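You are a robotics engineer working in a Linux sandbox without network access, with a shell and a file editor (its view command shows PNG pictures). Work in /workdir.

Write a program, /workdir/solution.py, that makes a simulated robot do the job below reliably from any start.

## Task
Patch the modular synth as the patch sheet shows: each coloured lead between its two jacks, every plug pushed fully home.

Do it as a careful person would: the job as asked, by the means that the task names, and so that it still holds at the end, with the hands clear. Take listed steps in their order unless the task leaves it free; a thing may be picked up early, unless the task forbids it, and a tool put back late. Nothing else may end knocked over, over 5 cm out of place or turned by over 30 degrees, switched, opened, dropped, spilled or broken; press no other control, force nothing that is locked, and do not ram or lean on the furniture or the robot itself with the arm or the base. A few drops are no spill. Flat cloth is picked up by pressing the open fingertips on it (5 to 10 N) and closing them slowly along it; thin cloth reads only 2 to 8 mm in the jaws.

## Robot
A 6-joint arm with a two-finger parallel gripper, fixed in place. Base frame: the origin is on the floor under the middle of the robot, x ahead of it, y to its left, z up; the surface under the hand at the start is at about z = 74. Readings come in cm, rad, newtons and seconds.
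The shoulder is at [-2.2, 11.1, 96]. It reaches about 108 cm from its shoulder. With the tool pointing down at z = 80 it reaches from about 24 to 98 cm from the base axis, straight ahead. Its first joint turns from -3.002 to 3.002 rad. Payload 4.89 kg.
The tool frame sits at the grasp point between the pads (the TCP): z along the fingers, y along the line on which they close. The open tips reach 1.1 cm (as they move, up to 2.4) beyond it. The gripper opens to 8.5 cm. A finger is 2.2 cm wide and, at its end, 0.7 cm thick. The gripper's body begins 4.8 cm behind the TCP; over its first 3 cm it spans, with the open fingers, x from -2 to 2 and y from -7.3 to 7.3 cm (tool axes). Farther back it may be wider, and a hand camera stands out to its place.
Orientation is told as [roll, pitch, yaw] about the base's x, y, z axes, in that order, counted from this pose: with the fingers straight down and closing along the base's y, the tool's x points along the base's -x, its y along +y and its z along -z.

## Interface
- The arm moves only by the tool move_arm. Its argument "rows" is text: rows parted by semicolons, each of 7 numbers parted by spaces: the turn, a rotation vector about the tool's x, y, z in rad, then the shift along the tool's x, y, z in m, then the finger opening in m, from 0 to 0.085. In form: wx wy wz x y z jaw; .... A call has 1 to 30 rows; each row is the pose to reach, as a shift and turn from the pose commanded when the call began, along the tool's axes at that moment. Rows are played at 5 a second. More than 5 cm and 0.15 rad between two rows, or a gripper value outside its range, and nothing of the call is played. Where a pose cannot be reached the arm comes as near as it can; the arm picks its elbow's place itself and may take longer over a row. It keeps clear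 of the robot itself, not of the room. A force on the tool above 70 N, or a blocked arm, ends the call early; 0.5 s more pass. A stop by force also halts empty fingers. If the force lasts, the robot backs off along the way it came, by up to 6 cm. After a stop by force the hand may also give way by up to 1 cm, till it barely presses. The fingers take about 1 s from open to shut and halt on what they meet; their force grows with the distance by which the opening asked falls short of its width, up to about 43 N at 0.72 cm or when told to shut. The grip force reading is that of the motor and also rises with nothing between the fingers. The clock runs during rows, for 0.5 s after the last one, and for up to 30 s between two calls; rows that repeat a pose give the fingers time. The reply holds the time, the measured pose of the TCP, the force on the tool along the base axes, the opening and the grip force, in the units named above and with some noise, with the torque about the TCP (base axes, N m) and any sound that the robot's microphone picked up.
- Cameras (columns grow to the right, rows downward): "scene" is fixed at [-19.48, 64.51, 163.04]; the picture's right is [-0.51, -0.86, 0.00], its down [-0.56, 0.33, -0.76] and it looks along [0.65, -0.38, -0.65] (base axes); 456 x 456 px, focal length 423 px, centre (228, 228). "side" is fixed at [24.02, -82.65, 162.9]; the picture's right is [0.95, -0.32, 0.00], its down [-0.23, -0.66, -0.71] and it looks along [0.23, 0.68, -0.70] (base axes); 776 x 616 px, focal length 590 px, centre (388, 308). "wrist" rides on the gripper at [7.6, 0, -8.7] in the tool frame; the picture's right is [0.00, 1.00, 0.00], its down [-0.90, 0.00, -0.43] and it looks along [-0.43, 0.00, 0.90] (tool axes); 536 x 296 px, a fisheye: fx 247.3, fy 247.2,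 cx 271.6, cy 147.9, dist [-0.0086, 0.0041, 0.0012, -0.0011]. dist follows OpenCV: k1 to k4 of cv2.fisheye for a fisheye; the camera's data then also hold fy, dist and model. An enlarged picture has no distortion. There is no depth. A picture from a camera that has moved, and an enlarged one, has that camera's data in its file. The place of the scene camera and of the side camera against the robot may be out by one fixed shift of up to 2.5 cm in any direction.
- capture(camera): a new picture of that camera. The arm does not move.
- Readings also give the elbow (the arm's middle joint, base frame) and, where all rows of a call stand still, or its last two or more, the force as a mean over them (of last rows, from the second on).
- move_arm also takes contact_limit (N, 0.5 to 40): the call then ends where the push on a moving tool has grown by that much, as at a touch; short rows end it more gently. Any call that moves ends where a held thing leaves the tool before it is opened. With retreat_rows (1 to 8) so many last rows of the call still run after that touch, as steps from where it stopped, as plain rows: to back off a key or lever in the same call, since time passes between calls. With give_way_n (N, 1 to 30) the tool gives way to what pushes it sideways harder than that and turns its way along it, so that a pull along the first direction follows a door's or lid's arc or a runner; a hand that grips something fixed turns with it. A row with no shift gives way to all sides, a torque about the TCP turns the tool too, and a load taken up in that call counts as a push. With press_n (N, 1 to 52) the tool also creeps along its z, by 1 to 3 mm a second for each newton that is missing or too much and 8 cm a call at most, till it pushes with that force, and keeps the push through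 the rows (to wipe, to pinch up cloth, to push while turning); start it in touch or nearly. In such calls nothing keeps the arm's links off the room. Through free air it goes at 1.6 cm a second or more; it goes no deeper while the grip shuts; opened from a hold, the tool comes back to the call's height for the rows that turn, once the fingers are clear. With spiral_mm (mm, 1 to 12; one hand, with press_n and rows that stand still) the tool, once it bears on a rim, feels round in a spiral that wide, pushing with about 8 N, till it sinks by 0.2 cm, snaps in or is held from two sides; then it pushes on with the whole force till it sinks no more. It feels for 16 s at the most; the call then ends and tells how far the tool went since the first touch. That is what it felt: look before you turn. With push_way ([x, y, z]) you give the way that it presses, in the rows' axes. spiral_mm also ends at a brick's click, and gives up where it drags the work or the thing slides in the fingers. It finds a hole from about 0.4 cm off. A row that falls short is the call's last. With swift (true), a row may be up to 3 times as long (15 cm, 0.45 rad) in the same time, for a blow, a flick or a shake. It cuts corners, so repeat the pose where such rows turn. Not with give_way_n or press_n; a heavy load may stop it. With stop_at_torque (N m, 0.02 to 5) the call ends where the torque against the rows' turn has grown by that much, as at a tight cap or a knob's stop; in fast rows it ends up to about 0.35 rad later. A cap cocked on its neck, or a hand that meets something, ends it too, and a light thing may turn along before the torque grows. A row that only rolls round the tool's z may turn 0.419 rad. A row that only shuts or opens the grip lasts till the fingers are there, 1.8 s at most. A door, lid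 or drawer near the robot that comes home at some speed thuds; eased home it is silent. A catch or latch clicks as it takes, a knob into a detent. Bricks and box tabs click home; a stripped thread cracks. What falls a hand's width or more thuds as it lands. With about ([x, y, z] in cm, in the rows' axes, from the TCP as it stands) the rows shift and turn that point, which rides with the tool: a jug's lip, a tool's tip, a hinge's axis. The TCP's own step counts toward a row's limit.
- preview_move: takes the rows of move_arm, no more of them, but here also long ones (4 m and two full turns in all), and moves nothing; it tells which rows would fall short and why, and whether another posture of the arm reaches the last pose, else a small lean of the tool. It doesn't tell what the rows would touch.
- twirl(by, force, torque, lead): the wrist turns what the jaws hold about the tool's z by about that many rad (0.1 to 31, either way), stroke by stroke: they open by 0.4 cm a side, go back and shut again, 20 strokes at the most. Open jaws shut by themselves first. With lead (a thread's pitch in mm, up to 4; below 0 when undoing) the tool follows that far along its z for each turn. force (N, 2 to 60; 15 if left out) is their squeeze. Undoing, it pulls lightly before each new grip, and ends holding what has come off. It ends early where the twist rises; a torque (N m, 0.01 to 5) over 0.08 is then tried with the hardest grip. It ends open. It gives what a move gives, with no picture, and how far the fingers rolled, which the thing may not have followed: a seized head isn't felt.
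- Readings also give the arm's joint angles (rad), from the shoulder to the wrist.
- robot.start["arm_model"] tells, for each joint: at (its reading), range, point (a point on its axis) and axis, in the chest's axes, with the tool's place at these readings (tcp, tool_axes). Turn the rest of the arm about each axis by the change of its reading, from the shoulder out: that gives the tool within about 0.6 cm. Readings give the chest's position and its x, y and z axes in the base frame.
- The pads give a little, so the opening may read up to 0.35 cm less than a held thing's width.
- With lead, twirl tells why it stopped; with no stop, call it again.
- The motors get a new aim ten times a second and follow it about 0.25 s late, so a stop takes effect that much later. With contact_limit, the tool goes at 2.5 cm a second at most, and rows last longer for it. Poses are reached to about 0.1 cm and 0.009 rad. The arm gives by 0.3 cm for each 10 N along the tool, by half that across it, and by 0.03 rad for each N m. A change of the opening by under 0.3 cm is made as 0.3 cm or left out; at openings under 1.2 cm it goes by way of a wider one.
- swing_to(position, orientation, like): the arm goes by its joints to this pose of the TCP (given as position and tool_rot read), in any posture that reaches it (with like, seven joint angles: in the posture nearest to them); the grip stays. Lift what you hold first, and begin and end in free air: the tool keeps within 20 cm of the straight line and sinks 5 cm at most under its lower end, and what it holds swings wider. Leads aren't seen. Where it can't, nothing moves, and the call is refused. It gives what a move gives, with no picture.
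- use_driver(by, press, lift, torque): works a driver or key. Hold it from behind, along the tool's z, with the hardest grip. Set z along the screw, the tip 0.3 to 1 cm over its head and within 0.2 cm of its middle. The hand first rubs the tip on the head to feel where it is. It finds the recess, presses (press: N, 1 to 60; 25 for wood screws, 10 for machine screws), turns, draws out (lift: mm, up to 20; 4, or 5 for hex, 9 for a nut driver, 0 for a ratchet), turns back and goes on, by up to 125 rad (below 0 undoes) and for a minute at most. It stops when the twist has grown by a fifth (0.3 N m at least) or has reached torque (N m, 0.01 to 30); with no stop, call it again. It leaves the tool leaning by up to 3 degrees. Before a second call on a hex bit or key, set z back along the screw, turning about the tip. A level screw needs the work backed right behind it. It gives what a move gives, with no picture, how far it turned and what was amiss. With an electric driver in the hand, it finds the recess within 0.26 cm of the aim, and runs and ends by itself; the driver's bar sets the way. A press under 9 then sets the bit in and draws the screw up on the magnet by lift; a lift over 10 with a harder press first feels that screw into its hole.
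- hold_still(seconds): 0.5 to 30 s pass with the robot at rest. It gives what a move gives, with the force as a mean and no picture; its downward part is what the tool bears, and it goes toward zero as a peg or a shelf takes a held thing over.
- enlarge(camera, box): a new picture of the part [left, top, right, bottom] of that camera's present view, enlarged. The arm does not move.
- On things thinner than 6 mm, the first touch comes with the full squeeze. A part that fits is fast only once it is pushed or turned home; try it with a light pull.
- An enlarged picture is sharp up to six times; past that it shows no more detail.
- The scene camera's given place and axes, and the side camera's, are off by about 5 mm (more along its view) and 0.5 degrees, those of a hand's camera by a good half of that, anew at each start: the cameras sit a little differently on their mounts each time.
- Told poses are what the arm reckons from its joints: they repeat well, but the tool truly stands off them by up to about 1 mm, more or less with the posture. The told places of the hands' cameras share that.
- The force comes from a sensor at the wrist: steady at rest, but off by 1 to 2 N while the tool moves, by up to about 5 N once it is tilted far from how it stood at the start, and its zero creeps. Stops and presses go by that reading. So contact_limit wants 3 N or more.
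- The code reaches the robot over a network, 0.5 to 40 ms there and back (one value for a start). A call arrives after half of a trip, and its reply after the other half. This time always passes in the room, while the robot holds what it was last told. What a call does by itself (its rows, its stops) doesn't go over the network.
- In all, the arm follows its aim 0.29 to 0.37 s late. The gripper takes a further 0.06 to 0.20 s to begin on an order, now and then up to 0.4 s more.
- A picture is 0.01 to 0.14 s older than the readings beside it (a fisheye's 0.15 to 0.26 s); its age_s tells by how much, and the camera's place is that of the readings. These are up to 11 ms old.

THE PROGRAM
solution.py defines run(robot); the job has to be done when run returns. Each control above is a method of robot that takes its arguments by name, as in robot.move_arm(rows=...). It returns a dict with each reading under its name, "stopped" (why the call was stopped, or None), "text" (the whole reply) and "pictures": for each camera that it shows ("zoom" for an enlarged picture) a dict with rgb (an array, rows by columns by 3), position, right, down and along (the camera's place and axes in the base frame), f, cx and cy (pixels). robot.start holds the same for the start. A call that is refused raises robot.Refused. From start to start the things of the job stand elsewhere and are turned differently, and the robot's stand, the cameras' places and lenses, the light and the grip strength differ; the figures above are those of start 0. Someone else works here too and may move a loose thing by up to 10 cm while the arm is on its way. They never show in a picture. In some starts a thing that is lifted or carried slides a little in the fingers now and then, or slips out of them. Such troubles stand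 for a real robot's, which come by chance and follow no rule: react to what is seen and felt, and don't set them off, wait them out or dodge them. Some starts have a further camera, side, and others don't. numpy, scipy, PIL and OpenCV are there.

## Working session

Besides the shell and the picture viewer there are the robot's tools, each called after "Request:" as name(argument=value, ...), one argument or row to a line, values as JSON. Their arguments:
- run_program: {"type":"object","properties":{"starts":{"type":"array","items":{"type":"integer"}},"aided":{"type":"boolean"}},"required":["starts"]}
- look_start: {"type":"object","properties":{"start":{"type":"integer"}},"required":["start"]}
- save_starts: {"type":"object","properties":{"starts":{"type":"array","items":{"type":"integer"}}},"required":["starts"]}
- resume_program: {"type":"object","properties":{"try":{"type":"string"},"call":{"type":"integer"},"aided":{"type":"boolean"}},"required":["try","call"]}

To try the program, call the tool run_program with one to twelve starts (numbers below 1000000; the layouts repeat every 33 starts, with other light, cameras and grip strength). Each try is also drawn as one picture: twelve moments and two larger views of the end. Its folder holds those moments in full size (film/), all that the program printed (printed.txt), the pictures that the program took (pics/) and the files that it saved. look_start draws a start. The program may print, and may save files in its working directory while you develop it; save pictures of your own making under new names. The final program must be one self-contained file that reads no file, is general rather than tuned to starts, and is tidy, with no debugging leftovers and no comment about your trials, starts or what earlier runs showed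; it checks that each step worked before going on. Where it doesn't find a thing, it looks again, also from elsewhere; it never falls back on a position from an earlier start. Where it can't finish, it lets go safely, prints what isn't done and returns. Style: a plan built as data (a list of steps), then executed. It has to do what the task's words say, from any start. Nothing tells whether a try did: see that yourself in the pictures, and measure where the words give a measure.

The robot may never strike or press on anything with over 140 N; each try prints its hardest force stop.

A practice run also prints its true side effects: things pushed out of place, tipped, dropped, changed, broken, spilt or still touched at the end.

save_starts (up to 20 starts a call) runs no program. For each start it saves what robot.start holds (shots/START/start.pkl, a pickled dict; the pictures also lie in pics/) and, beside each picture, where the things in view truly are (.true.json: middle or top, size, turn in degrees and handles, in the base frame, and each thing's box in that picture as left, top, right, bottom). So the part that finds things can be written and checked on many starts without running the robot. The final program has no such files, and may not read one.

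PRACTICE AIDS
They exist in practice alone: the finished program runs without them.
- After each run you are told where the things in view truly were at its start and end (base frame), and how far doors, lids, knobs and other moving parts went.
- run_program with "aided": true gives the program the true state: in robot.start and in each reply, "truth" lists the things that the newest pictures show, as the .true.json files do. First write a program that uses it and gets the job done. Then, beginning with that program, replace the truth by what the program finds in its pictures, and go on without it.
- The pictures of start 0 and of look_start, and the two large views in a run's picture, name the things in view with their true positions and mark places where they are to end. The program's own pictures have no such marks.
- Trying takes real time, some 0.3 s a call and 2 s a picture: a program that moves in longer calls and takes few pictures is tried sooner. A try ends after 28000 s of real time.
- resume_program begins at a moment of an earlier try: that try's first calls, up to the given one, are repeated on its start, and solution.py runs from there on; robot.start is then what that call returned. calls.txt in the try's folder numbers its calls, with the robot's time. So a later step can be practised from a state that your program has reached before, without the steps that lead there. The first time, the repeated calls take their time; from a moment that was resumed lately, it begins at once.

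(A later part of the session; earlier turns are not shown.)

Request:
run_program(
  starts=[990000,990001,990002,990003,990004,990005,990006,990008,990009,990011,990025],
)

```text
start 990000: the program ran to its end; ended at 1518 s after 697 calls; force stops 0; side effects: none; picture: runs/043_start990000/film.png
truly, at the start (base frame, cm): blue synth lead middle [67.9, 59.9, 74.2]; blue synth plug middle [76.0, 66.5, 74.5], turned 72.0 degrees; blue synth plug middle [78.0, 62.8, 74.5], turned 28.0 degrees; yellow synth lead middle [59.1, -32.4, 75.1]; yellow synth plug middle [69.3, -29.9, 75.4], turned -34.0 degrees; yellow synth plug middle [69.4, -34.1, 75.4], turned -73.0 degrees; green synth lead middle [56.1, 46.6, 75.1]; green synth plug middle [66.3, 49.0, 75.4], turned 83.0 degrees; green synth plug middle [66.5, 44.8, 75.4], turned -55.0 degrees; red synth lead middle [43.5, 3.6, 75.1]; red synth plug middle [41.0, 13.8, 75.4], turned 163.0 degrees; red synth plug middle [45.2, 14.0, 75.4], turned 169.0 degrees; orange synth lead middle [60.6, -54.8, 74.2]; orange synth plug middle [68.9, -48.4, 74.5], turned -23.0 degrees; orange synth plug middle [70.7, -52.2, 74.5], turned -52.0 degrees; purple synth lead middle [42.3, 35.1, 75.1]
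truly, at the end (base frame, cm): blue synth lead middle [45.7, 22.3, 82.2]; blue synth plug middle [54.8, 18.8, 84.7], turned -88.0 degrees; blue synth plug middle [54.4, 26.7, 84.7], turned 90.0 degrees; yellow synth lead middle [49.5, 11.9, 83.7]; yellow synth plug middle [54.5, 24.1, 84.7], turned 89.0 degrees; yellow synth plug middle [55.5, 0.3, 84.7], turned 92.0 degrees; green synth lead middle [47.0, 13.0, 82.7]; green synth plug middle [55.3, 5.6, 84.7], turned -88.0 degrees; green synth plug middle [54.6, 21.4, 84.7], turned -86.0 degrees; red synth lead middle [46.8, 9.9, 80.5]; red synth plug middle [55.0, 13.5, 84.7], turned 89.0 degrees; red synth plug middle [55.2, 8.2, 84.7], turned 93.0 degrees; orange synth lead middle [46.5, -1.3, 82.5]; orange synth plug middle [55.8, -5.0, 84.7], turned 89.0 degrees; orange synth plug middle [55.4, 2.9, 84.7], turned 92.0 degrees; purple synth lead middle [47.1, -5.2, 81.1]
All plugs are home.

start 990001: the program ran to its end; ended at 1521 s after 679 calls; force stops 0; side effects: none; picture: runs/043_start990001/film.png
truly, at the start (base frame, cm): blue synth lead middle [18.2, 83.2, 74.2]; blue synth plug middle [18.5, 93.7, 74.5], turned 12.0 degrees; blue synth plug middle [22.6, 92.8, 74.5], turned 60.0 degrees; yellow synth lead middle [80.8, 20.1, 75.1]; yellow synth plug middle [86.8, 28.7, 75.4], turned 7.0 degrees; yellow synth plug middle [89.7, 25.7, 75.4], turned -32.0 degrees; green synth lead middle [26.4, 77.4, 75.1]; green synth plug middle [32.4, 86.0, 75.4], turned 125.0 degrees; green synth plug middle [35.3, 82.9, 75.4], turned -17.0 degrees; red synth lead middle [45.3, 36.8, 75.1]; red synth plug middle [36.7, 42.8, 75.4], turned -155.0 degrees; red synth plug middle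 [39.7, 45.7, 75.4], turned -149.0 degrees; orange synth lead middle [88.2, -7.0, 74.2]; orange synth plug middle [88.4, 3.5, 74.5], turned 53.0 degrees; orange synth plug middle [92.5, 2.6, 74.5], turned 19.0 degrees; purple synth lead middle [23.6, 59.6, 75.1]
truly, at the end (base frame, cm): blue synth lead middle [34.7, 52.2, 82.2]; blue synth plug middle [43.7, 55.7, 84.7], turned -47.0 degrees; blue synth plug middle [38.2, 61.4, 84.7], turned -44.0 degrees; yellow synth lead middle [44.2, 46.9, 83.7]; yellow synth plug middle [40.0, 59.5, 84.7], turned 130.0 degrees; yellow synth plug middle [56.5, 42.3, 84.7], turned -49.0 degrees; green synth lead middle [41.6, 46.2, 82.8]; green synth plug middle [52.8, 46.1, 84.7], turned -47.0 degrees; green synth plug middle [41.9, 57.6, 84.7], turned -45.0 degrees; red synth lead middle [43.9, 43.7, 80.5]; red synth plug middle [47.4, 51.8, 84.7], turned 124.0 degrees; red synth plug middle [51.0, 48.0, 84.7], turned 134.0 degrees; orange synth lead middle [50.7, 35.1, 82.7]; orange synth plug middle [60.1, 38.4, 84.7], turned -39.0 degrees; orange synth plug middle [54.7, 44.2, 84.7], turned 133.0 degrees; purple synth lead middle [53.8, 32.4, 81.2]
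All plugs are home.

start 990002: the program ran to its end; ended at 1495 s after 694 calls; force stops 0; side effects: none; picture: runs/043_start990002/film.png
truly, at the start (base frame, cm): blue synth lead middle [44.7, 66.9, 74.2]; blue synth plug middle [55.2, 67.8, 74.5], turned 37.0 degrees; blue synth plug middle [54.7, 63.6, 74.5], turned -6.0 degrees; yellow synth lead middle [58.1, -32.5, 75.1]; yellow synth plug middle [68.3, -30.4, 75.4], turned -44.0 degrees; yellow synth plug middle [68.3, -34.6, 75.4], turned -77.0 degrees; green synth lead middle [58.0, 46.5, 75.1]; green synth plug middle [68.3, 48.6, 75.4], turned 81.0 degrees; green synth plug middle [68.3, 44.4, 75.4], turned -58.0 degrees; red synth lead middle [43.8, 4.0, 75.1]; red synth plug middle [41.7, 14.3, 75.4], turned 162.0 degrees; red synth plug middle [45.9, 14.3, 75.4], turned 167.0 degrees; orange synth lead middle [56.0, -54.2, 74.2]; orange synth plug middle [66.2, -51.6, 74.5], turned -46.0 degrees; orange synth plug middle [66.4, -55.8, 74.5], turned -76.0 degrees; purple synth lead middle [43.8, 35.6, 75.1]
truly, at the end (base frame, cm): blue synth lead middle [46.4, 22.6, 82.5]; blue synth plug middle [55.5, 18.9, 84.7], turned -90.0 degrees; blue synth plug middle [55.5, 26.8, 84.7], turned 84.0 degrees; yellow synth lead middle [49.9, 12.1, 83.7]; yellow synth plug middle [55.5, 24.1, 84.7], turned 89.0 degrees; yellow synth plug middle [55.6, 0.4, 84.7], turned -101.0 degrees; green synth lead middle [47.5, 13.4, 82.9]; green synth plug middle [55.6, 5.6, 84.7], turned -90.0 degrees; green synth plug middle [55.5, 21.5, 84.7], turned -87.0 degrees; red synth lead middle [47.4, 10.1, 80.5]; red synth plug middle [55.6, 13.6, 84.7], turned 76.0 degrees; red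 synth plug middle [55.6, 8.3, 84.7], turned 90.0 degrees; orange synth lead middle [46.6, -0.8, 82.5]; orange synth plug middle [55.6, -5.0, 84.7], turned 88.0 degrees; orange synth plug middle [55.6, 3.0, 84.7], turned 90.0 degrees; purple synth lead middle [47.0, -4.9, 81.1]
All plugs are home.

start 990003: the program ran to its end; ended at 1535 s after 686 calls; force stops 0; side effects: none; picture: runs/043_start990003/film.png
truly, at the start (base frame, cm): blue synth lead middle [43.8, 57.3, 74.2]; blue synth plug middle [50.4, 65.5, 74.5], turned 84.0 degrees; blue synth plug middle [53.1, 62.3, 74.5], turned 40.0 degrees; yellow synth lead middle [58.1, -32.5, 75.1]; yellow synth plug middle [68.3, -30.4, 75.4], turned -36.0 degrees; yellow synth plug middle [68.3, -34.6, 75.4], turned -74.0 degrees; green synth lead middle [58.0, 46.5, 75.1]; green synth plug middle [68.4, 48.6, 75.4], turned 81.0 degrees; green synth plug middle [68.4, 44.4, 75.4], turned -58.0 degrees; red synth lead middle [43.8, 4.0, 75.1]; red synth plug middle [41.7, 14.3, 75.4], turned 161.0 degrees; red synth plug middle [45.9, 14.3, 75.4], turned 166.0 degrees; orange synth lead middle [57.0, -40.4, 74.2]; orange synth plug middle [67.1, -43.9, 74.5], turned -90.0 degrees; orange synth plug middle [64.6, -47.2, 74.5], turned -117.0 degrees; purple synth lead middle [43.8, 35.5, 75.1]
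truly, at the end (base frame, cm): blue synth lead middle [46.6, 22.7, 82.7]; blue synth plug middle [55.7, 18.9, 84.7], turned -89.0 degrees; blue synth plug middle [55.7, 26.8, 84.7], turned 89.0 degrees; yellow synth lead middle [50.0, 12.1, 83.9]; yellow synth plug middle [55.7, 24.1, 84.7], turned 90.0 degrees; yellow synth plug middle [55.7, 0.3, 84.7], turned 92.0 degrees; green synth lead middle [47.9, 13.4, 82.3]; green synth plug middle [55.7, 5.6, 84.7], turned -89.0 degrees; green synth plug middle [55.7, 21.5, 84.7], turned -82.0 degrees; red synth lead middle [47.5, 10.2, 80.6]; red synth plug middle [55.7, 13.5, 84.7], turned 86.0 degrees; red synth plug middle [55.7, 8.3, 84.7], turned 90.0 degrees; orange synth lead middle [46.6, -0.6, 82.7]; orange synth plug middle [55.7, -5.0, 84.7], turned 89.0 degrees; orange synth plug middle [55.7, 2.9, 84.7], turned 91.0 degrees; purple synth lead middle [47.0, -4.7, 81.2]
All plugs are home.

start 990004: the program ran to its end; ended at 1491 s after 690 calls; force stops 0; side effects: none; picture: runs/043_start990004/film.png
truly, at the start (base frame, cm): blue synth lead middle [-1.6, 81.9, 74.2]; blue synth plug middle [6.3, 88.7, 74.5], turned 73.0 degrees; blue synth plug middle [8.4, 85.1, 74.5], turned 29.0 degrees; yellow synth lead middle [82.2, 22.0, 75.1]; yellow synth plug middle [87.7, 30.9, 75.4], turned 2.0 degrees; yellow synth plug middle [90.8, 28.0, 75.4], turned -31.0 degrees; green synth lead middle [24.7, 76.3, 75.1]; green synth plug middle [30.3, 85.2, 75.4], turned 128.0 degrees; green synth plug middle [33.4, 82.3, 75.4], turned -12.0 degrees; red synth lead middle [45.8, 36.7, 75.1]; red synth plug middle [36.9, 42.3, 75.4], turned -152.0 degrees; red synth plug middle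 [39.8, 45.3, 75.4], turned -146.0 degrees; orange synth lead middle [95.6, -3.0, 74.2]; orange synth plug middle [96.2, 7.4, 74.5], turned 165.0 degrees; orange synth plug middle [100.3, 6.4, 74.5], turned 165.0 degrees; purple synth lead middle [22.9, 58.4, 75.1]
truly, at the end (base frame, cm): blue synth lead middle [34.2, 51.5, 82.5]; blue synth plug middle [43.1, 55.6, 84.7], turned -44.0 degrees; blue synth plug middle [37.4, 61.0, 84.7], turned 104.0 degrees; yellow synth lead middle [44.2, 46.9, 83.7]; yellow synth plug middle [39.3, 59.2, 84.7], turned 133.0 degrees; yellow synth plug middle [56.6, 42.8, 84.7], turned 136.0 degrees; green synth lead middle [41.6, 46.0, 82.8]; green synth plug middle [52.7, 46.5, 84.7], turned -44.0 degrees; green synth plug middle [41.2, 57.4, 84.7], turned -43.0 degrees; red synth lead middle [43.8, 43.6, 80.5]; red synth plug middle [47.0, 51.9, 84.7], turned 132.0 degrees; red synth plug middle [50.8, 48.3, 84.7], turned 137.0 degrees; orange synth lead middle [51.2, 35.4, 82.6]; orange synth plug middle [60.5, 39.2, 84.7], turned 134.0 degrees; orange synth plug middle [54.7, 44.6, 84.7], turned 136.0 degrees; purple synth lead middle [54.4, 33.0, 81.2]
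All plugs are home.

start 990005: the program ran to its end; ended at 1536 s after 705 calls; force stops 0; side effects: none; picture: runs/043_start990005/film.png
truly, at the start (base frame, cm): blue synth lead middle [19.8, 86.3, 74.2]; blue synth plug middle [20.1, 96.7, 74.5], turned 120.0 degrees; blue synth plug middle [24.2, 95.8, 74.5], turned 77.0 degrees; yellow synth lead middle [89.5, 22.2, 75.1]; yellow synth plug middle [94.9, 31.2, 75.4], turned 3.0 degrees; yellow synth plug middle [98.0, 28.3, 75.4], turned -30.0 degrees; green synth lead middle [31.6, 76.0, 75.1]; green synth plug middle [37.1, 85.0, 75.4], turned 128.0 degrees; green synth plug middle [40.2, 82.1, 75.4], turned -11.0 degrees; red synth lead middle [53.0, 36.6, 75.1]; red synth plug middle [44.0, 42.2, 75.4], turned -151.0 degrees; red synth plug middle [46.9, 45.2, 75.4], turned -146.0 degrees; orange synth lead middle [107.2, 1.4, 74.2]; orange synth plug middle [106.4, 11.9, 74.5], turned 172.0 degrees; orange synth plug middle [110.6, 11.4, 74.5], turned 172.0 degrees; purple synth lead middle [29.9, 58.2, 75.1]
truly, at the end (base frame, cm): blue synth lead middle [41.6, 51.4, 82.2]; blue synth plug middle [50.4, 55.4, 84.7], turned -42.0 degrees; blue synth plug middle [44.5, 60.8, 84.7], turned 124.0 degrees; yellow synth lead middle [51.6, 46.7, 83.9]; yellow synth plug middle [46.5, 59.0, 84.7], turned 134.0 degrees; yellow synth plug middle [64.1, 43.0, 84.7], turned 139.0 degrees; green synth lead middle [49.1, 46.0, 82.3]; green synth plug middle [60.2, 46.5, 84.7], turned -42.0 degrees; green synth plug middle [48.5, 57.2, 84.7], turned -32.0 degrees; red synth lead middle [51.2, 43.6, 80.6]; red synth plug middle [54.3, 51.9, 84.7], turned 129.0 degrees; red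 synth plug middle [58.2, 48.3, 84.7], turned 138.0 degrees; orange synth lead middle [58.9, 35.3, 82.7]; orange synth plug middle [68.0, 39.4, 84.7], turned 136.0 degrees; orange synth plug middle [62.2, 44.7, 84.7], turned 138.0 degrees; purple synth lead middle [62.0, 33.8, 80.6]
All plugs are home.

start 990006: the program ran to its end; ended at 1556 s after 690 calls; force stops 0; side effects: none; picture: runs/043_start990006/film.png
truly, at the start (base frame, cm): blue synth lead middle [15.5, 70.3, 74.2]; blue synth plug middle [20.2, 79.6, 74.5], turned 95.0 degrees; blue synth plug middle [23.5, 77.0, 74.5], turned 52.0 degrees; yellow synth lead middle [81.7, 7.5, 75.1]; yellow synth plug middle [87.5, 16.2, 75.4], turned 1.0 degrees; yellow synth plug middle [90.5, 13.3, 75.4], turned -32.0 degrees; green synth lead middle [25.8, 63.3, 75.1]; green synth plug middle [31.6, 72.1, 75.4], turned 126.0 degrees; green synth plug middle [34.6, 69.1, 75.4], turned -13.0 degrees; red synth lead middle [45.8, 23.2, 75.1]; red synth plug middle [37.0, 29.0, 75.4], turned -153.0 degrees; red synth plug middle [40.0, 32.0, 75.4], turned -148.0 degrees; orange synth lead middle [82.6, -13.8, 74.2]; orange synth plug middle [91.2, -7.8, 74.5], turned -25.0 degrees; orange synth plug middle [92.9, -11.6, 74.5], turned -54.0 degrees; purple synth lead middle [23.5, 45.5, 75.1]
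truly, at the end (base frame, cm): blue synth lead middle [34.8, 38.3, 82.4]; blue synth plug middle [43.8, 42.2, 84.7], turned -45.0 degrees; blue synth plug middle [38.2, 47.7, 84.7], turned -37.0 degrees; yellow synth lead middle [44.7, 33.5, 83.7]; yellow synth plug middle [40.1, 45.9, 84.7], turned 135.0 degrees; yellow synth plug middle [57.0, 29.2, 84.7], turned 135.0 degrees; green synth lead middle [42.1, 32.6, 82.8]; green synth plug middle [53.3, 32.9, 84.7], turned -45.0 degrees; green synth plug middle [42.0, 44.0, 84.7], turned 137.0 degrees; red synth lead middle [44.1, 30.2, 80.6]; red synth plug middle [47.6, 38.4, 84.7], turned 133.0 degrees; red synth plug middle [51.4, 34.7, 84.7], turned 136.0 degrees; orange synth lead middle [51.5, 21.8, 82.6]; orange synth plug middle [60.8, 25.4, 84.7], turned -44.0 degrees; orange synth plug middle [55.1, 31.0, 84.7], turned 135.0 degrees; purple synth lead middle [54.5, 19.4, 81.2]
All plugs are home.

start 990008: the program ran to its end; ended at 1471 s after 679 calls; force stops 1, the hardest at 70 N; side effects: none; picture: runs/043_start990008/film.png
truly, at the start (base frame, cm): blue synth lead middle [-9.4, 76.4, 74.2]; blue synth plug middle [-3.8, 85.3, 74.5], turned 90.0 degrees; blue synth plug middle [-0.8, 82.4, 74.5], turned 47.0 degrees; yellow synth lead middle [71.1, 18.1, 75.1]; yellow synth plug middle [76.9, 26.8, 75.4], turned 1.0 degrees; yellow synth plug middle [79.9, 23.9, 75.4], turned -32.0 degrees; green synth lead middle [15.2, 73.9, 75.1]; green synth plug middle [21.0, 82.7, 75.4], turned 126.0 degrees; green synth plug middle [24.0, 79.7, 75.4], turned -13.0 degrees; red synth lead middle [35.2, 33.8, 75.1]; red synth plug middle [26.4, 39.6, 75.4], turned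 -153.0 degrees; red synth plug middle [29.4, 42.6, 75.4], turned -148.0 degrees; orange synth lead middle [84.4, 7.7, 74.2]; orange synth plug middle [88.3, 17.4, 74.5], turned 8.0 degrees; orange synth plug middle [91.8, 15.1, 74.5], turned -22.0 degrees; purple synth lead middle [12.9, 56.1, 75.1]
truly, at the end (base frame, cm): blue synth lead middle [24.0, 49.0, 82.5]; blue synth plug middle [33.0, 52.8, 84.7], turned -44.0 degrees; blue synth plug middle [27.4, 58.4, 84.7], turned -38.0 degrees; yellow synth lead middle [33.4, 43.7, 84.0]; yellow synth plug middle [29.3, 56.5, 84.7], turned -39.0 degrees; yellow synth plug middle [46.2, 39.7, 84.7], turned 135.0 degrees; green synth lead middle [31.1, 43.2, 82.9]; green synth plug middle [42.4, 43.5, 84.7], turned -45.0 degrees; green synth plug middle [31.2, 54.7, 84.7], turned -42.0 degrees; red synth lead middle [33.2, 40.8, 80.8]; red synth plug middle [36.8, 49.0, 84.7], turned 133.0 degrees; red synth plug middle [40.5, 45.3, 84.7], turned 135.0 degrees; orange synth lead middle [40.9, 32.3, 82.3]; orange synth plug middle [49.9, 36.0, 84.7], turned -44.0 degrees; orange synth plug middle [44.3, 41.6, 84.7], turned 135.0 degrees; purple synth lead middle [43.8, 30.5, 80.5]
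All plugs are home.

start 990009: the program ran to its end; ended at 1588 s after 733 calls; force stops 0; side effects: none; picture: runs/043_start990009/film.png
truly, at the start (base frame, cm): blue synth lead middle [2.9, 67.7, 74.2]; blue synth plug middle [7.0, 77.4, 74.5], turned 99.0 degrees; blue synth plug middle [10.4, 75.0, 74.5], turned 56.0 degrees; yellow synth lead middle [78.2, 11.0, 75.1]; yellow synth plug middle [84.0, 19.8, 75.4], turned 2.0 degrees; yellow synth plug middle [86.9, 16.8, 75.4], turned -32.0 degrees; green synth lead middle [22.2, 66.9, 75.1]; green synth plug middle [28.1, 75.6, 75.4], turned 126.0 degrees; green synth plug middle [31.1, 72.7, 75.4], turned -14.0 degrees; red synth lead middle [42.3, 26.7, 75.1]; red synth plug middle [33.5, 32.6, 75.4], turned -153.0 degrees; red synth plug middle [36.5, 35.5, 75.4], turned -148.0 degrees; orange synth lead middle [75.3, -4.4, 74.2]; orange synth plug middle [84.1, 1.3, 74.5], turned -24.0 degrees; orange synth plug middle [85.6, -2.6, 74.5], turned -55.0 degrees; purple synth lead middle [20.0, 49.1, 75.1]
truly, at the end (base frame, cm): blue synth lead middle [31.2, 41.9, 82.5]; blue synth plug middle [40.2, 45.7, 84.7], turned -45.0 degrees; blue synth plug middle [34.6, 51.3, 84.7], turned 131.0 degrees; yellow synth lead middle [41.1, 37.0, 83.7]; yellow synth plug middle [36.5, 49.4, 84.7], turned 134.0 degrees; yellow synth plug middle [53.4, 32.7, 84.7], turned 135.0 degrees; green synth lead middle [38.5, 36.2, 82.8]; green synth plug middle [49.6, 36.4, 84.7], turned -46.0 degrees; green synth plug middle [38.4, 47.5, 84.7], turned -44.0 degrees; red synth lead middle [40.6, 33.7, 80.5]; red synth plug middle [44.0, 42.0, 84.7], turned 126.0 degrees; red synth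 plug middle [47.7, 38.3, 84.7], turned 136.0 degrees; orange synth lead middle [47.9, 25.2, 82.7]; orange synth plug middle [57.2, 28.9, 84.7], turned 132.0 degrees; orange synth plug middle [51.5, 34.5, 84.7], turned 136.0 degrees; purple synth lead middle [51.0, 23.6, 80.6]
All plugs are home.

start 990011: the program ran to its end; ended at 1468 s after 697 calls; force stops 0; side effects: none; picture: runs/043_start990011/film.png
truly, at the start (base frame, cm): blue synth lead middle [15.7, 86.4, 74.2]; blue synth plug middle [22.2, 94.6, 74.5], turned 84.0 degrees; blue synth plug middle [24.9, 91.4, 74.5], turned 40.0 degrees; yellow synth lead middle [82.4, 14.1, 75.1]; yellow synth plug middle [88.3, 22.8, 75.4], turned 8.0 degrees; yellow synth plug middle [91.2, 19.8, 75.4], turned -30.0 degrees; green synth lead middle [26.9, 70.3, 75.1]; green synth plug middle [32.8, 79.1, 75.4], turned 126.0 degrees; green synth plug middle [35.7, 76.1, 75.4], turned -12.0 degrees; red synth lead middle [46.6, 30.1, 75.1]; red synth plug middle [37.9, 36.0, 75.4], turned -154.0 degrees; red synth plug middle [40.9, 38.9, 75.4], turned -149.0 degrees; orange synth lead middle [94.7, -3.8, 74.2]; orange synth plug middle [98.6, 6.0, 74.5], turned 9.0 degrees; orange synth plug middle [102.1, 3.7, 74.5], turned -21.0 degrees; purple synth lead middle [24.5, 52.6, 75.1]
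truly, at the end (base frame, cm): blue synth lead middle [35.5, 45.5, 82.4]; blue synth plug middle [44.7, 49.1, 84.7], turned -45.0 degrees; blue synth plug middle [39.2, 54.7, 84.7], turned 133.0 degrees; yellow synth lead middle [44.7, 39.8, 84.3]; yellow synth plug middle [41.0, 52.8, 84.7], turned -40.0 degrees; yellow synth plug middle [57.8, 35.9, 84.7], turned 134.0 degrees; green synth lead middle [42.9, 39.6, 82.5]; green synth plug middle [54.1, 39.7, 84.7], turned -45.0 degrees; green synth plug middle [42.9, 50.9, 84.7], turned -30.0 degrees; red synth lead middle [44.9, 37.1, 80.7]; red synth plug middle [48.5, 45.3, 84.7], turned 133.0 degrees; red synth plug middle [52.2, 41.5, 84.7], turned 135.0 degrees; orange synth lead middle [52.3, 28.7, 82.3]; orange synth plug middle [61.5, 32.1, 84.7], turned 129.0 degrees; orange synth plug middle [55.9, 37.8, 84.7], turned 134.0 degrees; purple synth lead middle [55.3, 26.3, 81.0]
All plugs are home.

start 990025: the program ran to its end; ended at 4244 s after 1862 calls; force stops 0; side effects: none; picture: runs/043_start990025/film.png
truly, at the start (base frame, cm): blue synth lead middle [7.6, 64.4, 74.2]; blue synth plug middle [12.1, 73.9, 74.5], turned 100.0 degrees; blue synth plug middle [15.4, 71.4, 74.5], turned 11.0 degrees; yellow synth lead middle [85.8, 10.7, 75.1]; yellow synth plug middle [91.6, 19.4, 75.4], turned 1.0 degrees; yellow synth plug middle [94.6, 16.5, 75.4], turned -32.0 degrees; green synth lead middle [29.7, 66.4, 75.1]; green synth plug middle [35.6, 75.1, 75.4], turned 127.0 degrees; green synth plug middle [38.5, 72.2, 75.4], turned -13.0 degrees; red synth lead middle [49.9, 26.3, 75.1]; red synth plug middle [41.1, 32.1, 75.4], turned -153.0 degrees; red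 synth plug middle [44.0, 35.1, 75.4], turned -148.0 degrees; orange synth lead middle [102.7, -4.4, 74.2]; orange synth plug middle [107.2, 5.1, 74.5], turned 5.0 degrees; orange synth plug middle [110.6, 2.6, 74.5], turned -25.0 degrees; purple synth lead middle [27.5, 48.5, 75.1]
truly, at the end (base frame, cm): blue synth lead middle [39.2, 41.7, 82.3]; blue synth plug middle [48.2, 45.5, 84.7], turned -44.0 degrees; blue synth plug middle [42.5, 51.0, 84.7], turned -43.0 degrees; yellow synth lead middle [49.0, 36.8, 83.7]; yellow synth plug middle [44.4, 49.2, 84.7], turned 136.0 degrees; yellow synth plug middle [61.3, 32.5, 84.7], turned -49.0 degrees; green synth lead middle [46.4, 36.1, 82.6]; green synth plug middle [57.6, 36.2, 84.7], turned -45.0 degrees; green synth plug middle [46.3, 47.3, 84.7], turned -44.0 degrees; red synth lead middle [48.5, 33.6, 80.5]; red synth plug middle [52.0, 41.7, 84.7], turned 133.0 degrees; red synth plug middle [55.7, 38.0, 84.7], turned 136.0 degrees; orange synth lead middle [56.4, 23.0, 78.1]; orange synth plug middle [59.5, 34.3, 84.7], turned 134.0 degrees; orange synth plug middle [68.5, 14.5, 75.4], turned 64.0 degrees; purple synth lead middle [58.7, 22.6, 81.4]
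orange lead, jack 13: the hand met something on its way down
orange lead, jack 13: the hand met something on its way down
orange lead, jack 13: the hand met something on its way down
orange lead, jack 13: the hand met something on its way down
orange lead, jack 13: the hand met something on its way down
orange plug home in jack 13 from the left: no plug is home in it
orange lead, jack 10: the hand met something on its way down
orange lead, jack 10: the hand met something on its way down
orange lead, jack 10: the hand met something on its way down
orange lead, jack 10: the hand met something on its way down
orange lead, jack 10: the hand met something on its way down
orange lead, jack 10: the hand met something on its way down
orange plug home in jack 10 from the left: no plug is home in it
orange lead, jack 10: the hand met something on its way down
orange plug home in jack 13 from the left: no plug is home in it
orange plug home in jack 13 from the left: no plug is home in it
orange plug home in jack 13 from the left: no plug is home in it
Not done: orange plug home in jack 13 from the left
```

```bash
cd /workdir && cmp solution.py final_v2.py && ls && cat fin.py | head -60 && ls runs/043_start990025 && cat runs/043_start990025/printed.txt
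```

```text
base.py
body.py
c1.py
c2.py
c3.py
c4.py
c5.py
cand.py
cand2.py
dev.py
devlog.py
endcheck.py
f1.py
f2.py
f3.py
f4.py
f5.py
f6.py
fin.py
final_v1.py
final_v2.py
g1.py
g2.py
g3.py
g4.py
g5.py
k.py
land.sh
lay.py
lay2.py
m.py
mine
mk.sh
mkends.sh
mkset.py
mkshort.sh
mont.py
pics
pv.py
resume.py
runs
sh.py
shots
solution.py
src
src_old14
src_old21
src_old26
src_old29
src_old32
start0
t1.py
t10.py
t11.py
t12.py
t13.py
t14.py
t15.py
t16.py
t17.py
t18.py
t18b.py
t18c.py
t18d.py
t19.py
t2.py
t20.py
t21.py
t22.py
t23.py
t24.py
t25.py
t3.py
t4.py
t5.py
t6.py
t7.py
t8.py
t9.py
tr.py
truthcheck.py
wb.py
# builds the stripped solution.py and lints it
import glob,ast,builtins,re,sys
src=''.join(open(f).read() for f in sorted(glob.glob('src/*.py')))
src=''.join(l for l in src.splitlines(True) if not l.rstrip().endswith('# dev'))
open(sys.argv[1] if len(sys.argv)>1 else 'solution.py','w').write(src)
tree=ast.parse(src)
loads={n.id for n in ast.walk(tree) if isinstance(n,ast.Name) and isinstance(n.ctx,ast.Load)}
attrs={n.attr for n in ast.walk(tree) if isinstance(n,ast.Attribute) and isinstance(n.ctx,ast.Load)}
defined=set(dir(builtins))
for n in ast.walk(tree):
    if isinstance(n,(ast.FunctionDef,ast.ClassDef)):
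        defined.add(n.name)
        if n.name not in loads|attrs and not n.name.startswith('__'): print('unused def',n.name)
    if isinstance(n,(ast.Import,ast.ImportFrom)):
        for a in n.names:
            defined.add(a.asname or a.name)
            if (a.asname or a.name) not in loads: print('unused import',a.name)
    if isinstance(n,ast.Name) and isinstance(n.ctx,ast.Store):
        defined.add(n.id)
        if n.id not in loads|attrs and n.id!='_': print('unused name',n.id,n.lineno)
    if isinstance(n,ast.Attribute) and isinstance(n.ctx,ast.Store) and n.attr not in attrs: print('unused attr',n.attr)
    if isinstance(n,ast.arg): defined.add(n.arg)
    if isinstance(n,ast.ExceptHandler) and n.name: defined.add(n.name)
    if isinstance(n,ast.FunctionDef):
        L={x.id for x in ast.walk(n) if isinstance(x,ast.Name) and isinstance(x.ctx,ast.Load)}
        for x in ast.walk(n):
            if isinstance(x,ast.Name) and isinstance(x.ctx,ast.Store) and x.id not in L and x.id!='_': print('unused local',n.name,x.id)
        for a in n.args.args:
            if a.arg not in L and a.arg!='self': print('unused arg',n.name,a.arg)
print('undefined',loads-defined)
print(len(src.splitlines()),'lines; long:',[(i+1,len(l)) for i,l in enumerate(src.splitlines()) if len(l)>120])
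calls.txt
film
film.png
pics
printed.txt
solution.py
orange lead, jack 13: the hand met something on its way down
orange lead, jack 13: the hand met something on its way down
orange lead, jack 13: the hand met something on its way down
orange lead, jack 13: the hand met something on its way down
orange lead, jack 13: the hand met something on its way down
orange plug home in jack 13 from the left: no plug is home in it
orange lead, jack 10: the hand met something on its way down
orange lead, jack 10: the hand met something on its way down
orange lead, jack 10: the hand met something on its way down
orange lead, jack 10: the hand met something on its way down
orange lead, jack 10: the hand met something on its way down
orange lead, jack 10: the hand met something on its way down
orange plug home in jack 10 from the left: no plug is home in it
orange lead, jack 10: the hand met something on its way down
orange plug home in jack 13 from the left: no plug is home in it
orange plug home in jack 13 from the left: no plug is home in it
orange plug home in jack 13 from the left: no plug is home in it
Not done: orange plug home in jack 13 from the left
```

```bash
cd /workdir && sed -n 330,760p solution.py
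```

```text
    "blue": (0.35, 0.59, 1.0), "yellow": (1.0, 0.87, 0.2), "green": (0.48, 1.0, 0.48), "red": (1.0, 0.27, 0.23),
    "orange": (1.0, 0.58, 0.19), "purple": (0.78, 0.45, 1.0), "pink": (1.0, 0.62, 0.74),
}
BENCH_COLOURS = [(1.0, 0.85, 0.64), (1.0, 0.9, 0.72), (1.0, 0.96, 0.86), (0.97, 1.0, 0.93), (0.88, 0.95, 1.0)]
SHADED_WOOD = (1.0, 0.8, 0.53)
COLOUR_STEP = 3
EDGE_SOFT = 15
CONTRASTS = np.array([[1.5, 0.0, 0.15], [-1.5, 1.0, 0.15], [0.0, -1.0, 0.15]])

# A plug along its axis, counted from the barrel's front face: pin, barrel, then a tapering sleeve.
PIN_LENGTH, BARREL_LENGTH, BARREL_RADIUS = 1.4, 2.6, 0.475
SLEEVE_LENGTH, SLEEVE_RADII, CABLE_RADIUS = 1.1, (0.39, 0.27), 0.2


class Plug:
    """The middle of the barrel's front face and the way the pin points."""

    def __init__(self, face, axis):
        self.face, self.axis = np.array(face, float), unit(axis)
        self.yaw, self.rise = bearing(self.axis), np.arcsin(self.axis[2])
        self.middle = self.at(-BARREL_LENGTH / 2)

    def at(self, along):
        return self.face + np.multiply.outer(along, self.axis)


@functools.cache
def colour_tables():
    """For each lead colour, a table over RGB: 1 where a pixel looks like it in any light, 0 where it doesn't."""
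    size = 255 // COLOUR_STEP + 1

    def distances(tints, darkest, brightest, sheen=0.0):
        shades = np.ones((size,) * 3, bool)
        light = np.arange(darkest, brightest)[:, None]
        for tint in np.array(tints):
            for white in np.linspace(0, sheen, 16):
                rgb = light * (tint + white * np.clip(light / 200, 1, 2) * (1 - tint))
                shades[tuple((np.minimum(rgb, 253) // COLOUR_STEP).astype(int).T)] = False
        return COLOUR_STEP * ndimage.distance_transform_edt(shades).astype(np.float32)

    def nearer(own, other):
        tolerance = 10 + 0.2 * COLOUR_STEP * np.indices(own.shape).max(0)
        margin = np.clip(0.5 + (other - own) / (other + own + 6), 0, 1)
        return (margin * np.clip(2 - 1.5 * own / tolerance, 0, 1)).astype(np.float32)

    away = {name: distances([tint], 35, 450 if name == "pink" else 330, 0.17) for name, tint in COLOURS.items()}
    bench = np.minimum(distances(BENCH_COLOURS, 0, 340), distances([SHADED_WOOD], 0, 230))
    tables = {name: nearer(own, np.min([bench] + [away[rival] for rival in away if rival != name], 0))
              for name, own in away.items()}
    return tables | {None: nearer(np.min(list(away.values()), 0), bench)}


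def colour_map(view, colour=None):
    """How much each pixel looks like the lead of that colour (or like any lead), blurred rim included."""
    shades = tuple(np.moveaxis(cv2.GaussianBlur(view.rgb, (0, 0), 0.6) // COLOUR_STEP, -1, 0))
    tables = colour_tables()
    return np.minimum(tables[None][shades], cv2.dilate(tables[colour][shades], np.ones((3, 3), np.uint8)))


def plan_view(view, colour, points):
    """At a grid of points: how much they look like the colour, and the sharp edges there as double-angle vectors."""
    evidence, seen = view.sample(points, colour_map(view, colour))
    tints = view.sample(points, cv2.GaussianBlur(view.rgb, (0, 0), 0.6))[0] @ CONTRASTS
    sharp = cv2.GaussianBlur(tints, (0, 0), 0.5) - cv2.GaussianBlur(tints, (0, 0), 2.0)
    down, across = np.gradient(sharp, axis=(0, 1))
    edges = ((across + 1j * down) ** 2).sum(-1)
    edges /= np.abs(edges) + EDGE_SOFT
    return np.dstack([evidence, edges.real, edges.imag]).astype(np.float32) * seen[..., None]


def spot_plugs(view, colour, centre, size, height):
    """(score, plug) for each plug of that colour lying level at about that height, best first."""
    step = 0.08
    points = grid([centre[0] - size / 2, centre[1] - size / 2, height], [1, 0, 0], [0, 1, 0], size, size, step)
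    plan = plan_view(view, colour, points)
    share, around = cv2.blur(plan[..., 0], (13, 13)), cv2.blur(plan[..., 0], (41, 41))
    cells = np.argwhere((share > 0.15) & (around < 0.65))[:, ::-1]
    if len(cells) == 0:
        return []
    cells = cells[np.argsort(-share[cells[:, 1], cells[:, 0]])[:20000]].astype(np.float32)

    def read(alongs, asides, yaw):
        """The mean of the colour, and of the edges that run along the heading, at those places on a plug."""
        places = np.add.outer(alongs, 1j * np.array(asides)).ravel() * np.exp(1j * yaw) / step
        probes = cells[:, None] + np.column_stack([places.real, places.imag]).astype(np.float32)
        level, *edge = cv2.reduce(cv2.remap(plan, probes, None, cv2.INTER_LINEAR), 1, cv2.REDUCE_AVG)[:, 0].T
        return level, -edge[0] * np.cos(2 * yaw) - edge[1] * np.sin(2 * yaw)

    yaws = np.radians(np.arange(0, 360, 5))
    barrel, pin = np.linspace(-1.0, 1.0, 5), [1.7, 2.0, 2.3]
    scores = []
    for yaw in yaws:
        edges = [read(barrel, [BARREL_RADIUS], yaw)[1], read(barrel, [-BARREL_RADIUS], yaw)[1],
                 read([-1.7, -1.9, -2.1], [-0.33, 0.33], yaw)[1], read(pin, [-0.16, 0.16], yaw)[1],
                 -read([1.3, 1.4], [-0.3, 0.3], yaw)[1]]
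        shape = 0.7 * np.mean(edges, 0) + 0.3 * np.min(edges[:2], 0)
        flanks = [read(barrel, [aside], yaw)[0] for aside in (-0.3, 0.3)]
        neck = read([-1.6, -2.0, -2.4, -2.8], [0], yaw)[0]
        outside = np.max([read(np.subtract(pin, 0.1), [-0.3, 0, 0.3], yaw)[0],
                          *[read(np.linspace(-2.4, 1, 5), [aside], yaw)[0] for aside in (-0.72, 0.72)]], 0)
        tinted = np.clip(np.minimum(np.mean(flanks, 0), 0.25 + 2 * neck) - outside, 0, 1)
        solid = np.clip(np.min([*flanks, neck], 0) - outside, 0, 1)
        scores.append(0.7 * shape * np.sqrt(tinted) + 0.3 * solid)
    best, best_yaw = np.max(scores, 0), yaws[np.argmax(scores, 0)]
    places, found = points[0, 0] + step * np.pad(cells, ((0, 0), (0, 1))), []
    while best.max() > 0.1 and len(found) < 6:
        index = best.argmax()
        axis = heading(best_yaw[index])
        found.append((best[index], Plug(places[index] + axis * BARREL_LENGTH / 2, axis)))
        best[np.linalg.norm(places - places[index], axis=1) < 0.9] = 0
    return found


def outline(plug, eye):
    """Points on the plug's outline as seen from the eye, and the outward direction at each."""
    sight = unit(plug.middle - eye)
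    side = unit(np.cross(plug.axis, sight))
    ahead = unit(np.cross(sight, side))
    barrel = np.linspace(-0.25, 0.25 - BARREL_LENGTH, 8)
    sleeve = np.linspace(0.35, 0.85, 3)
    along = np.concatenate([barrel, -BARREL_LENGTH - sleeve * SLEEVE_LENGTH])
    radii = np.concatenate([np.full(8, BARREL_RADIUS), np.interp(sleeve, [0, 1], SLEEVE_RADII)])
    points = [plug.at(along) + sign * radii[:, None] * side for sign in (1, -1)]
    normals = [np.tile(sign * side, (len(along), 1)) for sign in (1, -1)]
    bulge = np.cross(side, plug.axis)
    bulge *= np.sign(bulge @ ahead)
    across = np.array([-0.7, -0.6, -0.5, 0.5, 0.6, 0.7])[:, None]
    points.append(plug.face + BARREL_RADIUS * (across * side + np.sqrt(1 - across ** 2) * bulge))
    normals.append(np.tile(ahead, (len(across), 1)))
    return np.vstack(points), np.vstack(normals)


def edge_offsets(view, evidence, points, normals, reach):
    """How far out along each normal there is a sharp edge, best one that the colour ends at, and how clear it is."""
    step = 0.015
    offsets = np.arange(-reach - 0.2, reach + 0.2, step)
    probes = points[:, None] + offsets[None, :, None] * normals[:, None]
    tints = view.sample(probes)[0] @ CONTRASTS

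    def slope(profile, blur):
        return ndimage.gaussian_filter1d(profile, blur / step, axis=1, order=1) * blur / step * np.sqrt(2 * np.pi)

    fine, coarse = (np.linalg.norm(slope(tints, blur), axis=2) for blur in (0.035, 0.1))
    sharp = np.maximum(fine - 0.35 * coarse, 0)
    ending = np.maximum(-slope(view.sample(probes, evidence)[0], 0.06), 0)
    strength = sharp / (sharp + 15) * (0.4 + ending) * (np.abs(offsets) <= reach)
    peak = (strength * (1 - 0.3 * np.abs(offsets) / reach)).argmax(1)
    weight = (sharp * (np.abs(offsets - offsets[peak, None]) < 0.08)) ** 3
    return (weight * offsets).sum(1) / (weight.sum(1) + 1e-12), strength.max(1)


def fit_plug(views, colour, plug, reaches=(0.3, 0.2, 0.15, 0.12)):
    """Fit the plug's outline to several views; gives the plug and, for each view, the share of it that matched."""
    maps = [colour_map(view, colour) for view in views]
    for reach in reaches:
        side = unit(np.cross(UP, plug.axis))
        lift = np.cross(plug.axis, side)
        edges = []
        for view, evidence in zip(views, maps):
            points, normals = outline(plug, view.position)
            offsets, clarity = edge_offsets(view, evidence, points, normals, reach)
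            rays = unit(points + offsets[:, None] * normals - view.position)
            edges.append((view.position, rays, normals, clarity > 0.1))

        def moved(x):
            axis = unit(plug.axis + x[3] * side + x[4] * lift)
            return Plug(plug.middle + x[:3] + axis * BARREL_LENGTH / 2, axis)

        def misses(x):
            parts = []
            for eye, rays, normals, clear in edges:
                points = outline(moved(x), eye)[0] - eye
                parts.append(((points - rays * (points * rays).sum(1)[:, None]) * normals).sum(1) * clear)
            return np.array(parts)

        change = least_squares(lambda x: np.append(misses(x), x * [0.02, 0.02, 0.02, 0.05, 0.05]), np.zeros(5),
                               loss="cauchy", f_scale=reach / 5).x
        matched = (np.abs(misses(change)) < 0.06) & [edge[3] for edge in edges]
        plug = moved(change)
    return plug, matched.mean(1)


def plug_contrast(view, evidence, plug):
    """How clearly the view shows the plug's outline just there."""
    return np.sqrt(edge_offsets(view, evidence, *outline(plug, view.position), 0.03)[1]).mean()


def has_colour(views, plug, colour):
    """Whether much of the plug is of that colour, and less of it of any other."""
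    shades = []
    for view in views:
        points, normals = outline(plug, view.position)
        shades.append(view.sample(np.stack([points - depth * normals for depth in (0.12, 0.25, 0.4)]))[0])
    shades = tuple(np.reshape(shades, (-1, 3)).T // COLOUR_STEP)
    shares = {name: colour_tables()[name][shades].mean() for name in COLOURS}
    return shares[colour] >= max(0.12, *shares.values())


def place_plugs(views, colour, centre, size):
    """The plugs of that colour, lying at about the centre's height, that a pair of views agrees on; best first."""
    maps = [colour_map(view, colour) for view in views]

    def clearest(index, faces, axis):
        trials = [Plug(face, axis) for face in faces]
        return max(trials, key=lambda trial: plug_contrast(views[index], maps[index], trial))

    guesses = [(score, first, guess) for first, view in enumerate(views)
               for score, guess in spot_plugs(view, colour, centre, size, centre[2])[:4] if score > 0.17]
    fits = []
    for _, first, guess in sorted(guesses, key=lambda entry: -entry[0])[:6]:
        eye, side = views[first].position, np.cross(UP, guess.axis)
        guess = clearest(first, [guess.face + aside * side for aside in np.arange(-0.3, 0.31, 0.05)], guess.axis)
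        sight, heights = guess.face - eye, centre[2] + np.arange(-1.4, 4, 0.1)
        guess = clearest(first - 1, [eye + sight * (z - eye[2]) / sight[2] for z in heights], guess.axis)
        fits.append(fit_plug(views, colour, guess))
    plugs = []
    for plug, matches in sorted(fits, key=lambda fit: -fit[1].mean()):
        new = all(np.linalg.norm(plug.middle - other.middle) > 0.9 and np.linalg.norm(
            np.cross(plug.middle - other.middle, other.axis)) > 0.6 for other in plugs)
        if matches.mean() > 0.86 and new and plug.middle[2] > TABLE_Z and has_colour(views, plug, colour):
            plugs.append(plug)
    return plugs


def jack_gap(views, colour, jack, inward):
    """How far the plug of that colour in the jack stands out from the panel; None if there is none."""
    fits = []
    for out in (0.06, 0.35, 0.65, 1.0):
        plug, matches = fit_plug(views, colour, Plug(jack - out * inward, inward), (0.2, 0.13, 0.1))
        gap = (jack - plug.face) @ inward
        if np.linalg.norm(plug.face + gap * inward - jack) < 0.5 and matches.mean() > 0.8:
            fits.append((matches.mean() - 0.15 * (gap < -0.08), gap, plug))
    _, gap, plug = max(fits, key=lambda fit: fit[0], default=(0, None, None))
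    return gap if fits and has_colour(views, plug, colour) else None


def plug_ends(view, colour, plug):
    """Where along its supposed axis a view from behind shows the barrel's face and the sleeve's end, or None."""
    step, ahead = 0.02, 1.4
    side = unit(np.cross(plug.axis, plug.middle - view.position))
    top = np.cross(plug.axis, side)
    evidence = colour_map(view, colour)
    along = ahead - np.arange(0, 6.6, step)
    body, _ = view.sample(grid(plug.at(ahead) - 0.6 * side, side, -plug.axis, 1.2, 6.6, step), evidence)
    crest, _ = view.sample(grid(plug.at(ahead) + BARREL_RADIUS * top - 0.1 * side, side, -plug.axis, 0.2, 6.6, step),
                           evidence)
    window = np.concatenate([np.ones(8), [0], -np.ones(8)]) / 8
    begins = np.convolve(crest.mean(1), window, "same") * (along > -1.2)
    widths = (body > 0.62).sum(1) * step
    narrows = -np.convolve(widths, window, "same") * (np.abs(widths - CABLE_RADIUS - SLEEVE_RADII[1]) < 0.1)
    face = along[begins.argmax()]
    narrows *= np.abs(along - face + BARREL_LENGTH + SLEEVE_LENGTH) < 0.7
    narrows[-10:] = 0
    if begins.max() < 0.25:
        return None
    return plug.at(face) + BARREL_RADIUS * top, plug.at(along[narrows.argmax()]) if narrows.max() > 0.06 else None


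def lead_points(views, colour, centre, half):
    """Points in space where all the views show the lead of that colour (or any lead)."""
    maps = [colour_map(view, colour) for view in views]
    found = []
    for z in np.arange(TABLE_Z + 0.1, SYNTH_TOP_Z + 2, 0.2):
        points = grid([centre[0] - half, centre[1] - half, z], [1, 0, 0], [0, 1, 0], 2 * half, 2 * half, 0.15)
        levels = [np.multiply(*view.sample(points, evidence)) for view, evidence in zip(views, maps)]
        found.append(points[np.min(levels, 0) > 0.5])
    return np.vstack(found)


def cable_pieces(points):
    """(middle, heading) of the straight and level pieces of a cable, from points on it."""
    tree, pieces = cKDTree(points), []
    for seed in points[np.unique(np.round(points / 0.7), axis=0, return_index=True)[1]]:
        near = points[tree.query_ball_point(seed, 1.5)]
        if len(near) >= 20:
            spread, directions = np.linalg.eigh(np.cov(near.T))
            way = directions[:, 2]
            aside = np.std(near @ unit(np.cross(UP, way) + 1e-9))
            if spread[2] > 0.45 and aside < 0.17 and np.std(near[:, 2]) < 0.55 and abs(way[2]) < 0.45:
                pieces.append((near.mean(0), bearing(way)))
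    return pieces


def read_patches(view, right):
    """{colour: its two jacks} from the sheet's row of coloured dots, or None; `right` is the sheet's right."""
    rgb = cv2.GaussianBlur(view.rgb.astype(np.float32), (0, 0), 1.0) + 1
    xx, yy, xy = (ndimage.gaussian_filter(np.ptp(rgb, axis=-1), 3.0, order) for order in ((0, 2), (2, 0), (1, 1)))
    roundness = -(xx + yy) / 2 - np.hypot((xx - yy) / 2, xy)
    dots = np.argwhere((roundness > 0.3) & (roundness == ndimage.maximum_filter(roundness, 11)))
    dots = dots[np.argsort(-roundness[tuple(dots.T)])[:120]]
    wanted = np.repeat(unit(list(COLOURS.values())), 2, axis=0)
    for row, jacks in jack_rows(dots[:, ::-1] * np.sign(view.axes[:, 0] @ right), 3.0):
        if len(row) >= len(wanted):
            tints = unit(rgb[tuple(dots[row].T)])
            pairs = np.sort(linear_sum_assignment(cdist(wanted, tints, "sqeuclidean"))[1].reshape(-1, 2))
            alike = all(cdist(*tints[pairs.T]).argmin(1) == np.arange(len(pairs)))
            if alike and np.ptp(tints[pairs], axis=-1).min() > 0.08:
                return {colour: jacks[pair].tolist() for colour, pair in zip(COLOURS, pairs)}
    return None


CAMERA_PLACE = np.array([7.65, 0.0, -8.7])
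CAMERA_LOOK = np.array([-0.43, 0.0, 0.903])
SHOULDER = np.array([6.0, 0.0, 96.0])
WRIST_LINKS = (13.3, 10.0, 24.2)
LONGEST_STRETCH, WRIST_RANGE = 80.6, 2.93
OPEN = 8.5


class Trouble(Exception):
    """A step did not work out."""


def stretch(position, axes):
    """How far the wrist stands from the shoulder, in the arm's plane, with the tool at that pose."""
    wrist = position - WRIST_LINKS[2] * axes[:, 2] - SHOULDER
    aside = heading(bearing(wrist) - np.arcsin(min(WRIST_LINKS[0] / np.hypot(*wrist[:2]), 1)) + np.pi / 2)
    return np.linalg.norm(wrist - WRIST_LINKS[1] * unit(np.cross(axes[:, 2], aside)) - WRIST_LINKS[0] * aside)


def reaching_axes(position, yaw, lean):
    """The tool's axes, tipped away from the robot as far as it takes to reach the position."""
    hinge = unit(np.cross(position - SHOULDER, UP))
    for tilt in np.radians(np.arange(0, 61, 1)):
        axes = Rotation.from_rotvec(tilt * hinge).as_matrix() @ tool_axes(yaw, lean)
        if stretch(position, axes) <= LONGEST_STRETCH:
            break
    return axes


def wrist_turn(position, yaw):
    """How far the hand is turned away from the arm's own direction."""
    offset = position - SHOULDER
    return wrap(yaw - bearing(offset) + np.arcsin(min(WRIST_LINKS[0] / np.hypot(*offset[:2]), 1)))


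class Hand:
    """Moves the gripper by position, heading and lean, and looks through its camera."""

    def __init__(self, robot):
        self.robot = robot
        self.mount, self.cast = np.zeros(6), np.ones(3)
        self.jaw = OPEN
        self.note(robot.start)
        self.yaw, self.lean = bearing(self.axes[:, 1]) - np.pi / 2, 0.0
        self.first_pose = self.position, self.axes

    def note(self, reply):
        self.reply = reply
        self.position = np.array(reply["position"], float)
        self.axes = Rotation.from_euler("xyz", reply["tool_rot"]).as_matrix() @ TOOL_DOWN
        self.force = np.array(reply.get("mean force", reply["wrist_force"]), float)
        self.width = reply["grip_width"]
        return reply["stopped"]

    def send(self, rows, **options):
        """Play (turn, shift) rows given in the tool's axes; tells why the arm stopped early, if it did."""
        text = "; ".join(" ".join(f"{value:.6f}" for value in (*turn, *np.divide(shift, 100), self.jaw / 100))
                         for turn, shift in rows)
        return self.note(self.robot.move_arm(rows=text, **{name: value for name, value in options.items() if value}))

    def route(self, goals, step, turn):
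        """Poses along straight legs through the goals, turning the way that the wrist's range allows."""
        corners = [np.array([*self.position, wrist_turn(self.position, self.yaw), self.lean])]
        corners += [np.array([*position, wrist_turn(position, yaw), lean]) for position, yaw, lean in goals]
        poses = []
        for start, end in zip(corners, corners[1:]):
            change = end - start
            count = int(np.ceil(max(np.linalg.norm(change[:3]) / step, np.hypot(*change[3:]) / turn, 0.1)))
            for between in np.linspace(start, end, count + 1)[1:]:
                poses.append((between[:3], between[3] - wrist_turn(between[:3], 0.0), between[4]))
        return poses

    def through(self, goals, step=4.0, turn=0.11, settle=2, **options):
        """Go through (position, yaw, lean) goals; tells why the arm stopped early, if it did."""
        poses = self.route(goals, step, turn)
        poses += poses[-1:] * settle
        while poses:
            rows, last = [], Rotation.identity()
            while poses and len(rows) < 30:
                position, yaw, lean = poses[0]
                wanted = Rotation.from_matrix(self.axes.T @ reaching_axes(position, yaw, lean))
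                change = (last.inv() * wanted).as_rotvec()
                part = min(1.0, 0.14 / (np.linalg.norm(change) + 1e-9))
                last = last * Rotation.from_rotvec(part * change)
                rows.append((last.as_rotvec(), (position - self.position) @ self.axes))
                if part == 1.0:
                    poses.pop(0)
            stopped = self.send(rows, **options)
            self.yaw, self.lean = yaw, lean
            if not stopped and np.linalg.norm(self.position - position) > 0.9:
                stopped = "the arm fell short"
            if stopped:
                self.yaw = bearing(self.axes[:, 1]) - np.pi / 2
                self.lean = np.arcsin(np.clip(-self.axes[2, 0], -1, 1))
                return stopped
        return None

    def go(self, position, yaw=None, lean=None, **options):
        """Go to one pose, swerving outward where the arm would meet the robot's own body."""
        goal = position, self.yaw if yaw is None else yaw, self.lean if lean is None else lean
        stopped = self.through([goal], **options)
        for _ in range(3):
            if stopped and "robot's body" in self.reply["text"]:
                detour = self.position + 10 * heading(bearing(self.position - SHOULDER))
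                stopped = self.through([(detour, self.yaw, self.lean), goal], **options)
        return stopped

    def nudge(self, shift, rows=1, **options):
        """Shift the aim, whatever the arm has given under load, and let the force settle."""
        parts = [*np.arange(1, rows + 1) / rows, 1, 1]
        return self.send([(np.zeros(3), part * np.asarray(shift) @ self.axes) for part in parts], **options)

    def twist(self, shift, pivot, angle):
        """Shift the aim while rolling to and fro about the line along the tool's x through the pivot."""
        swings = [0.5, 1, 1, 0.3, -0.4, -1, -1, -0.3, 0.4, 1, 1, 0.3, -0.4, -1, -1, -0.5, 0, 0, 0]
        rows = []
        for index, swing in enumerate(swings):
            roll = Rotation.from_rotvec([swing * angle, 0, 0])
            rows.append((roll.as_rotvec(), pivot - roll.apply(pivot) + min((index + 3) / 14, 1) * shift @ self.axes))
        return self.send(rows)

    def set_jaw(self, opening):
        self.jaw = opening
        return self.nudge(np.zeros(3))

    def aim_camera(self, target, distance, yaw, lean):
        """The pose from which the camera looks straight at the target."""
        axes = tool_axes(yaw, lean)
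        return target - axes @ (CAMERA_PLACE + distance * CAMERA_LOOK), yaw, lean
```

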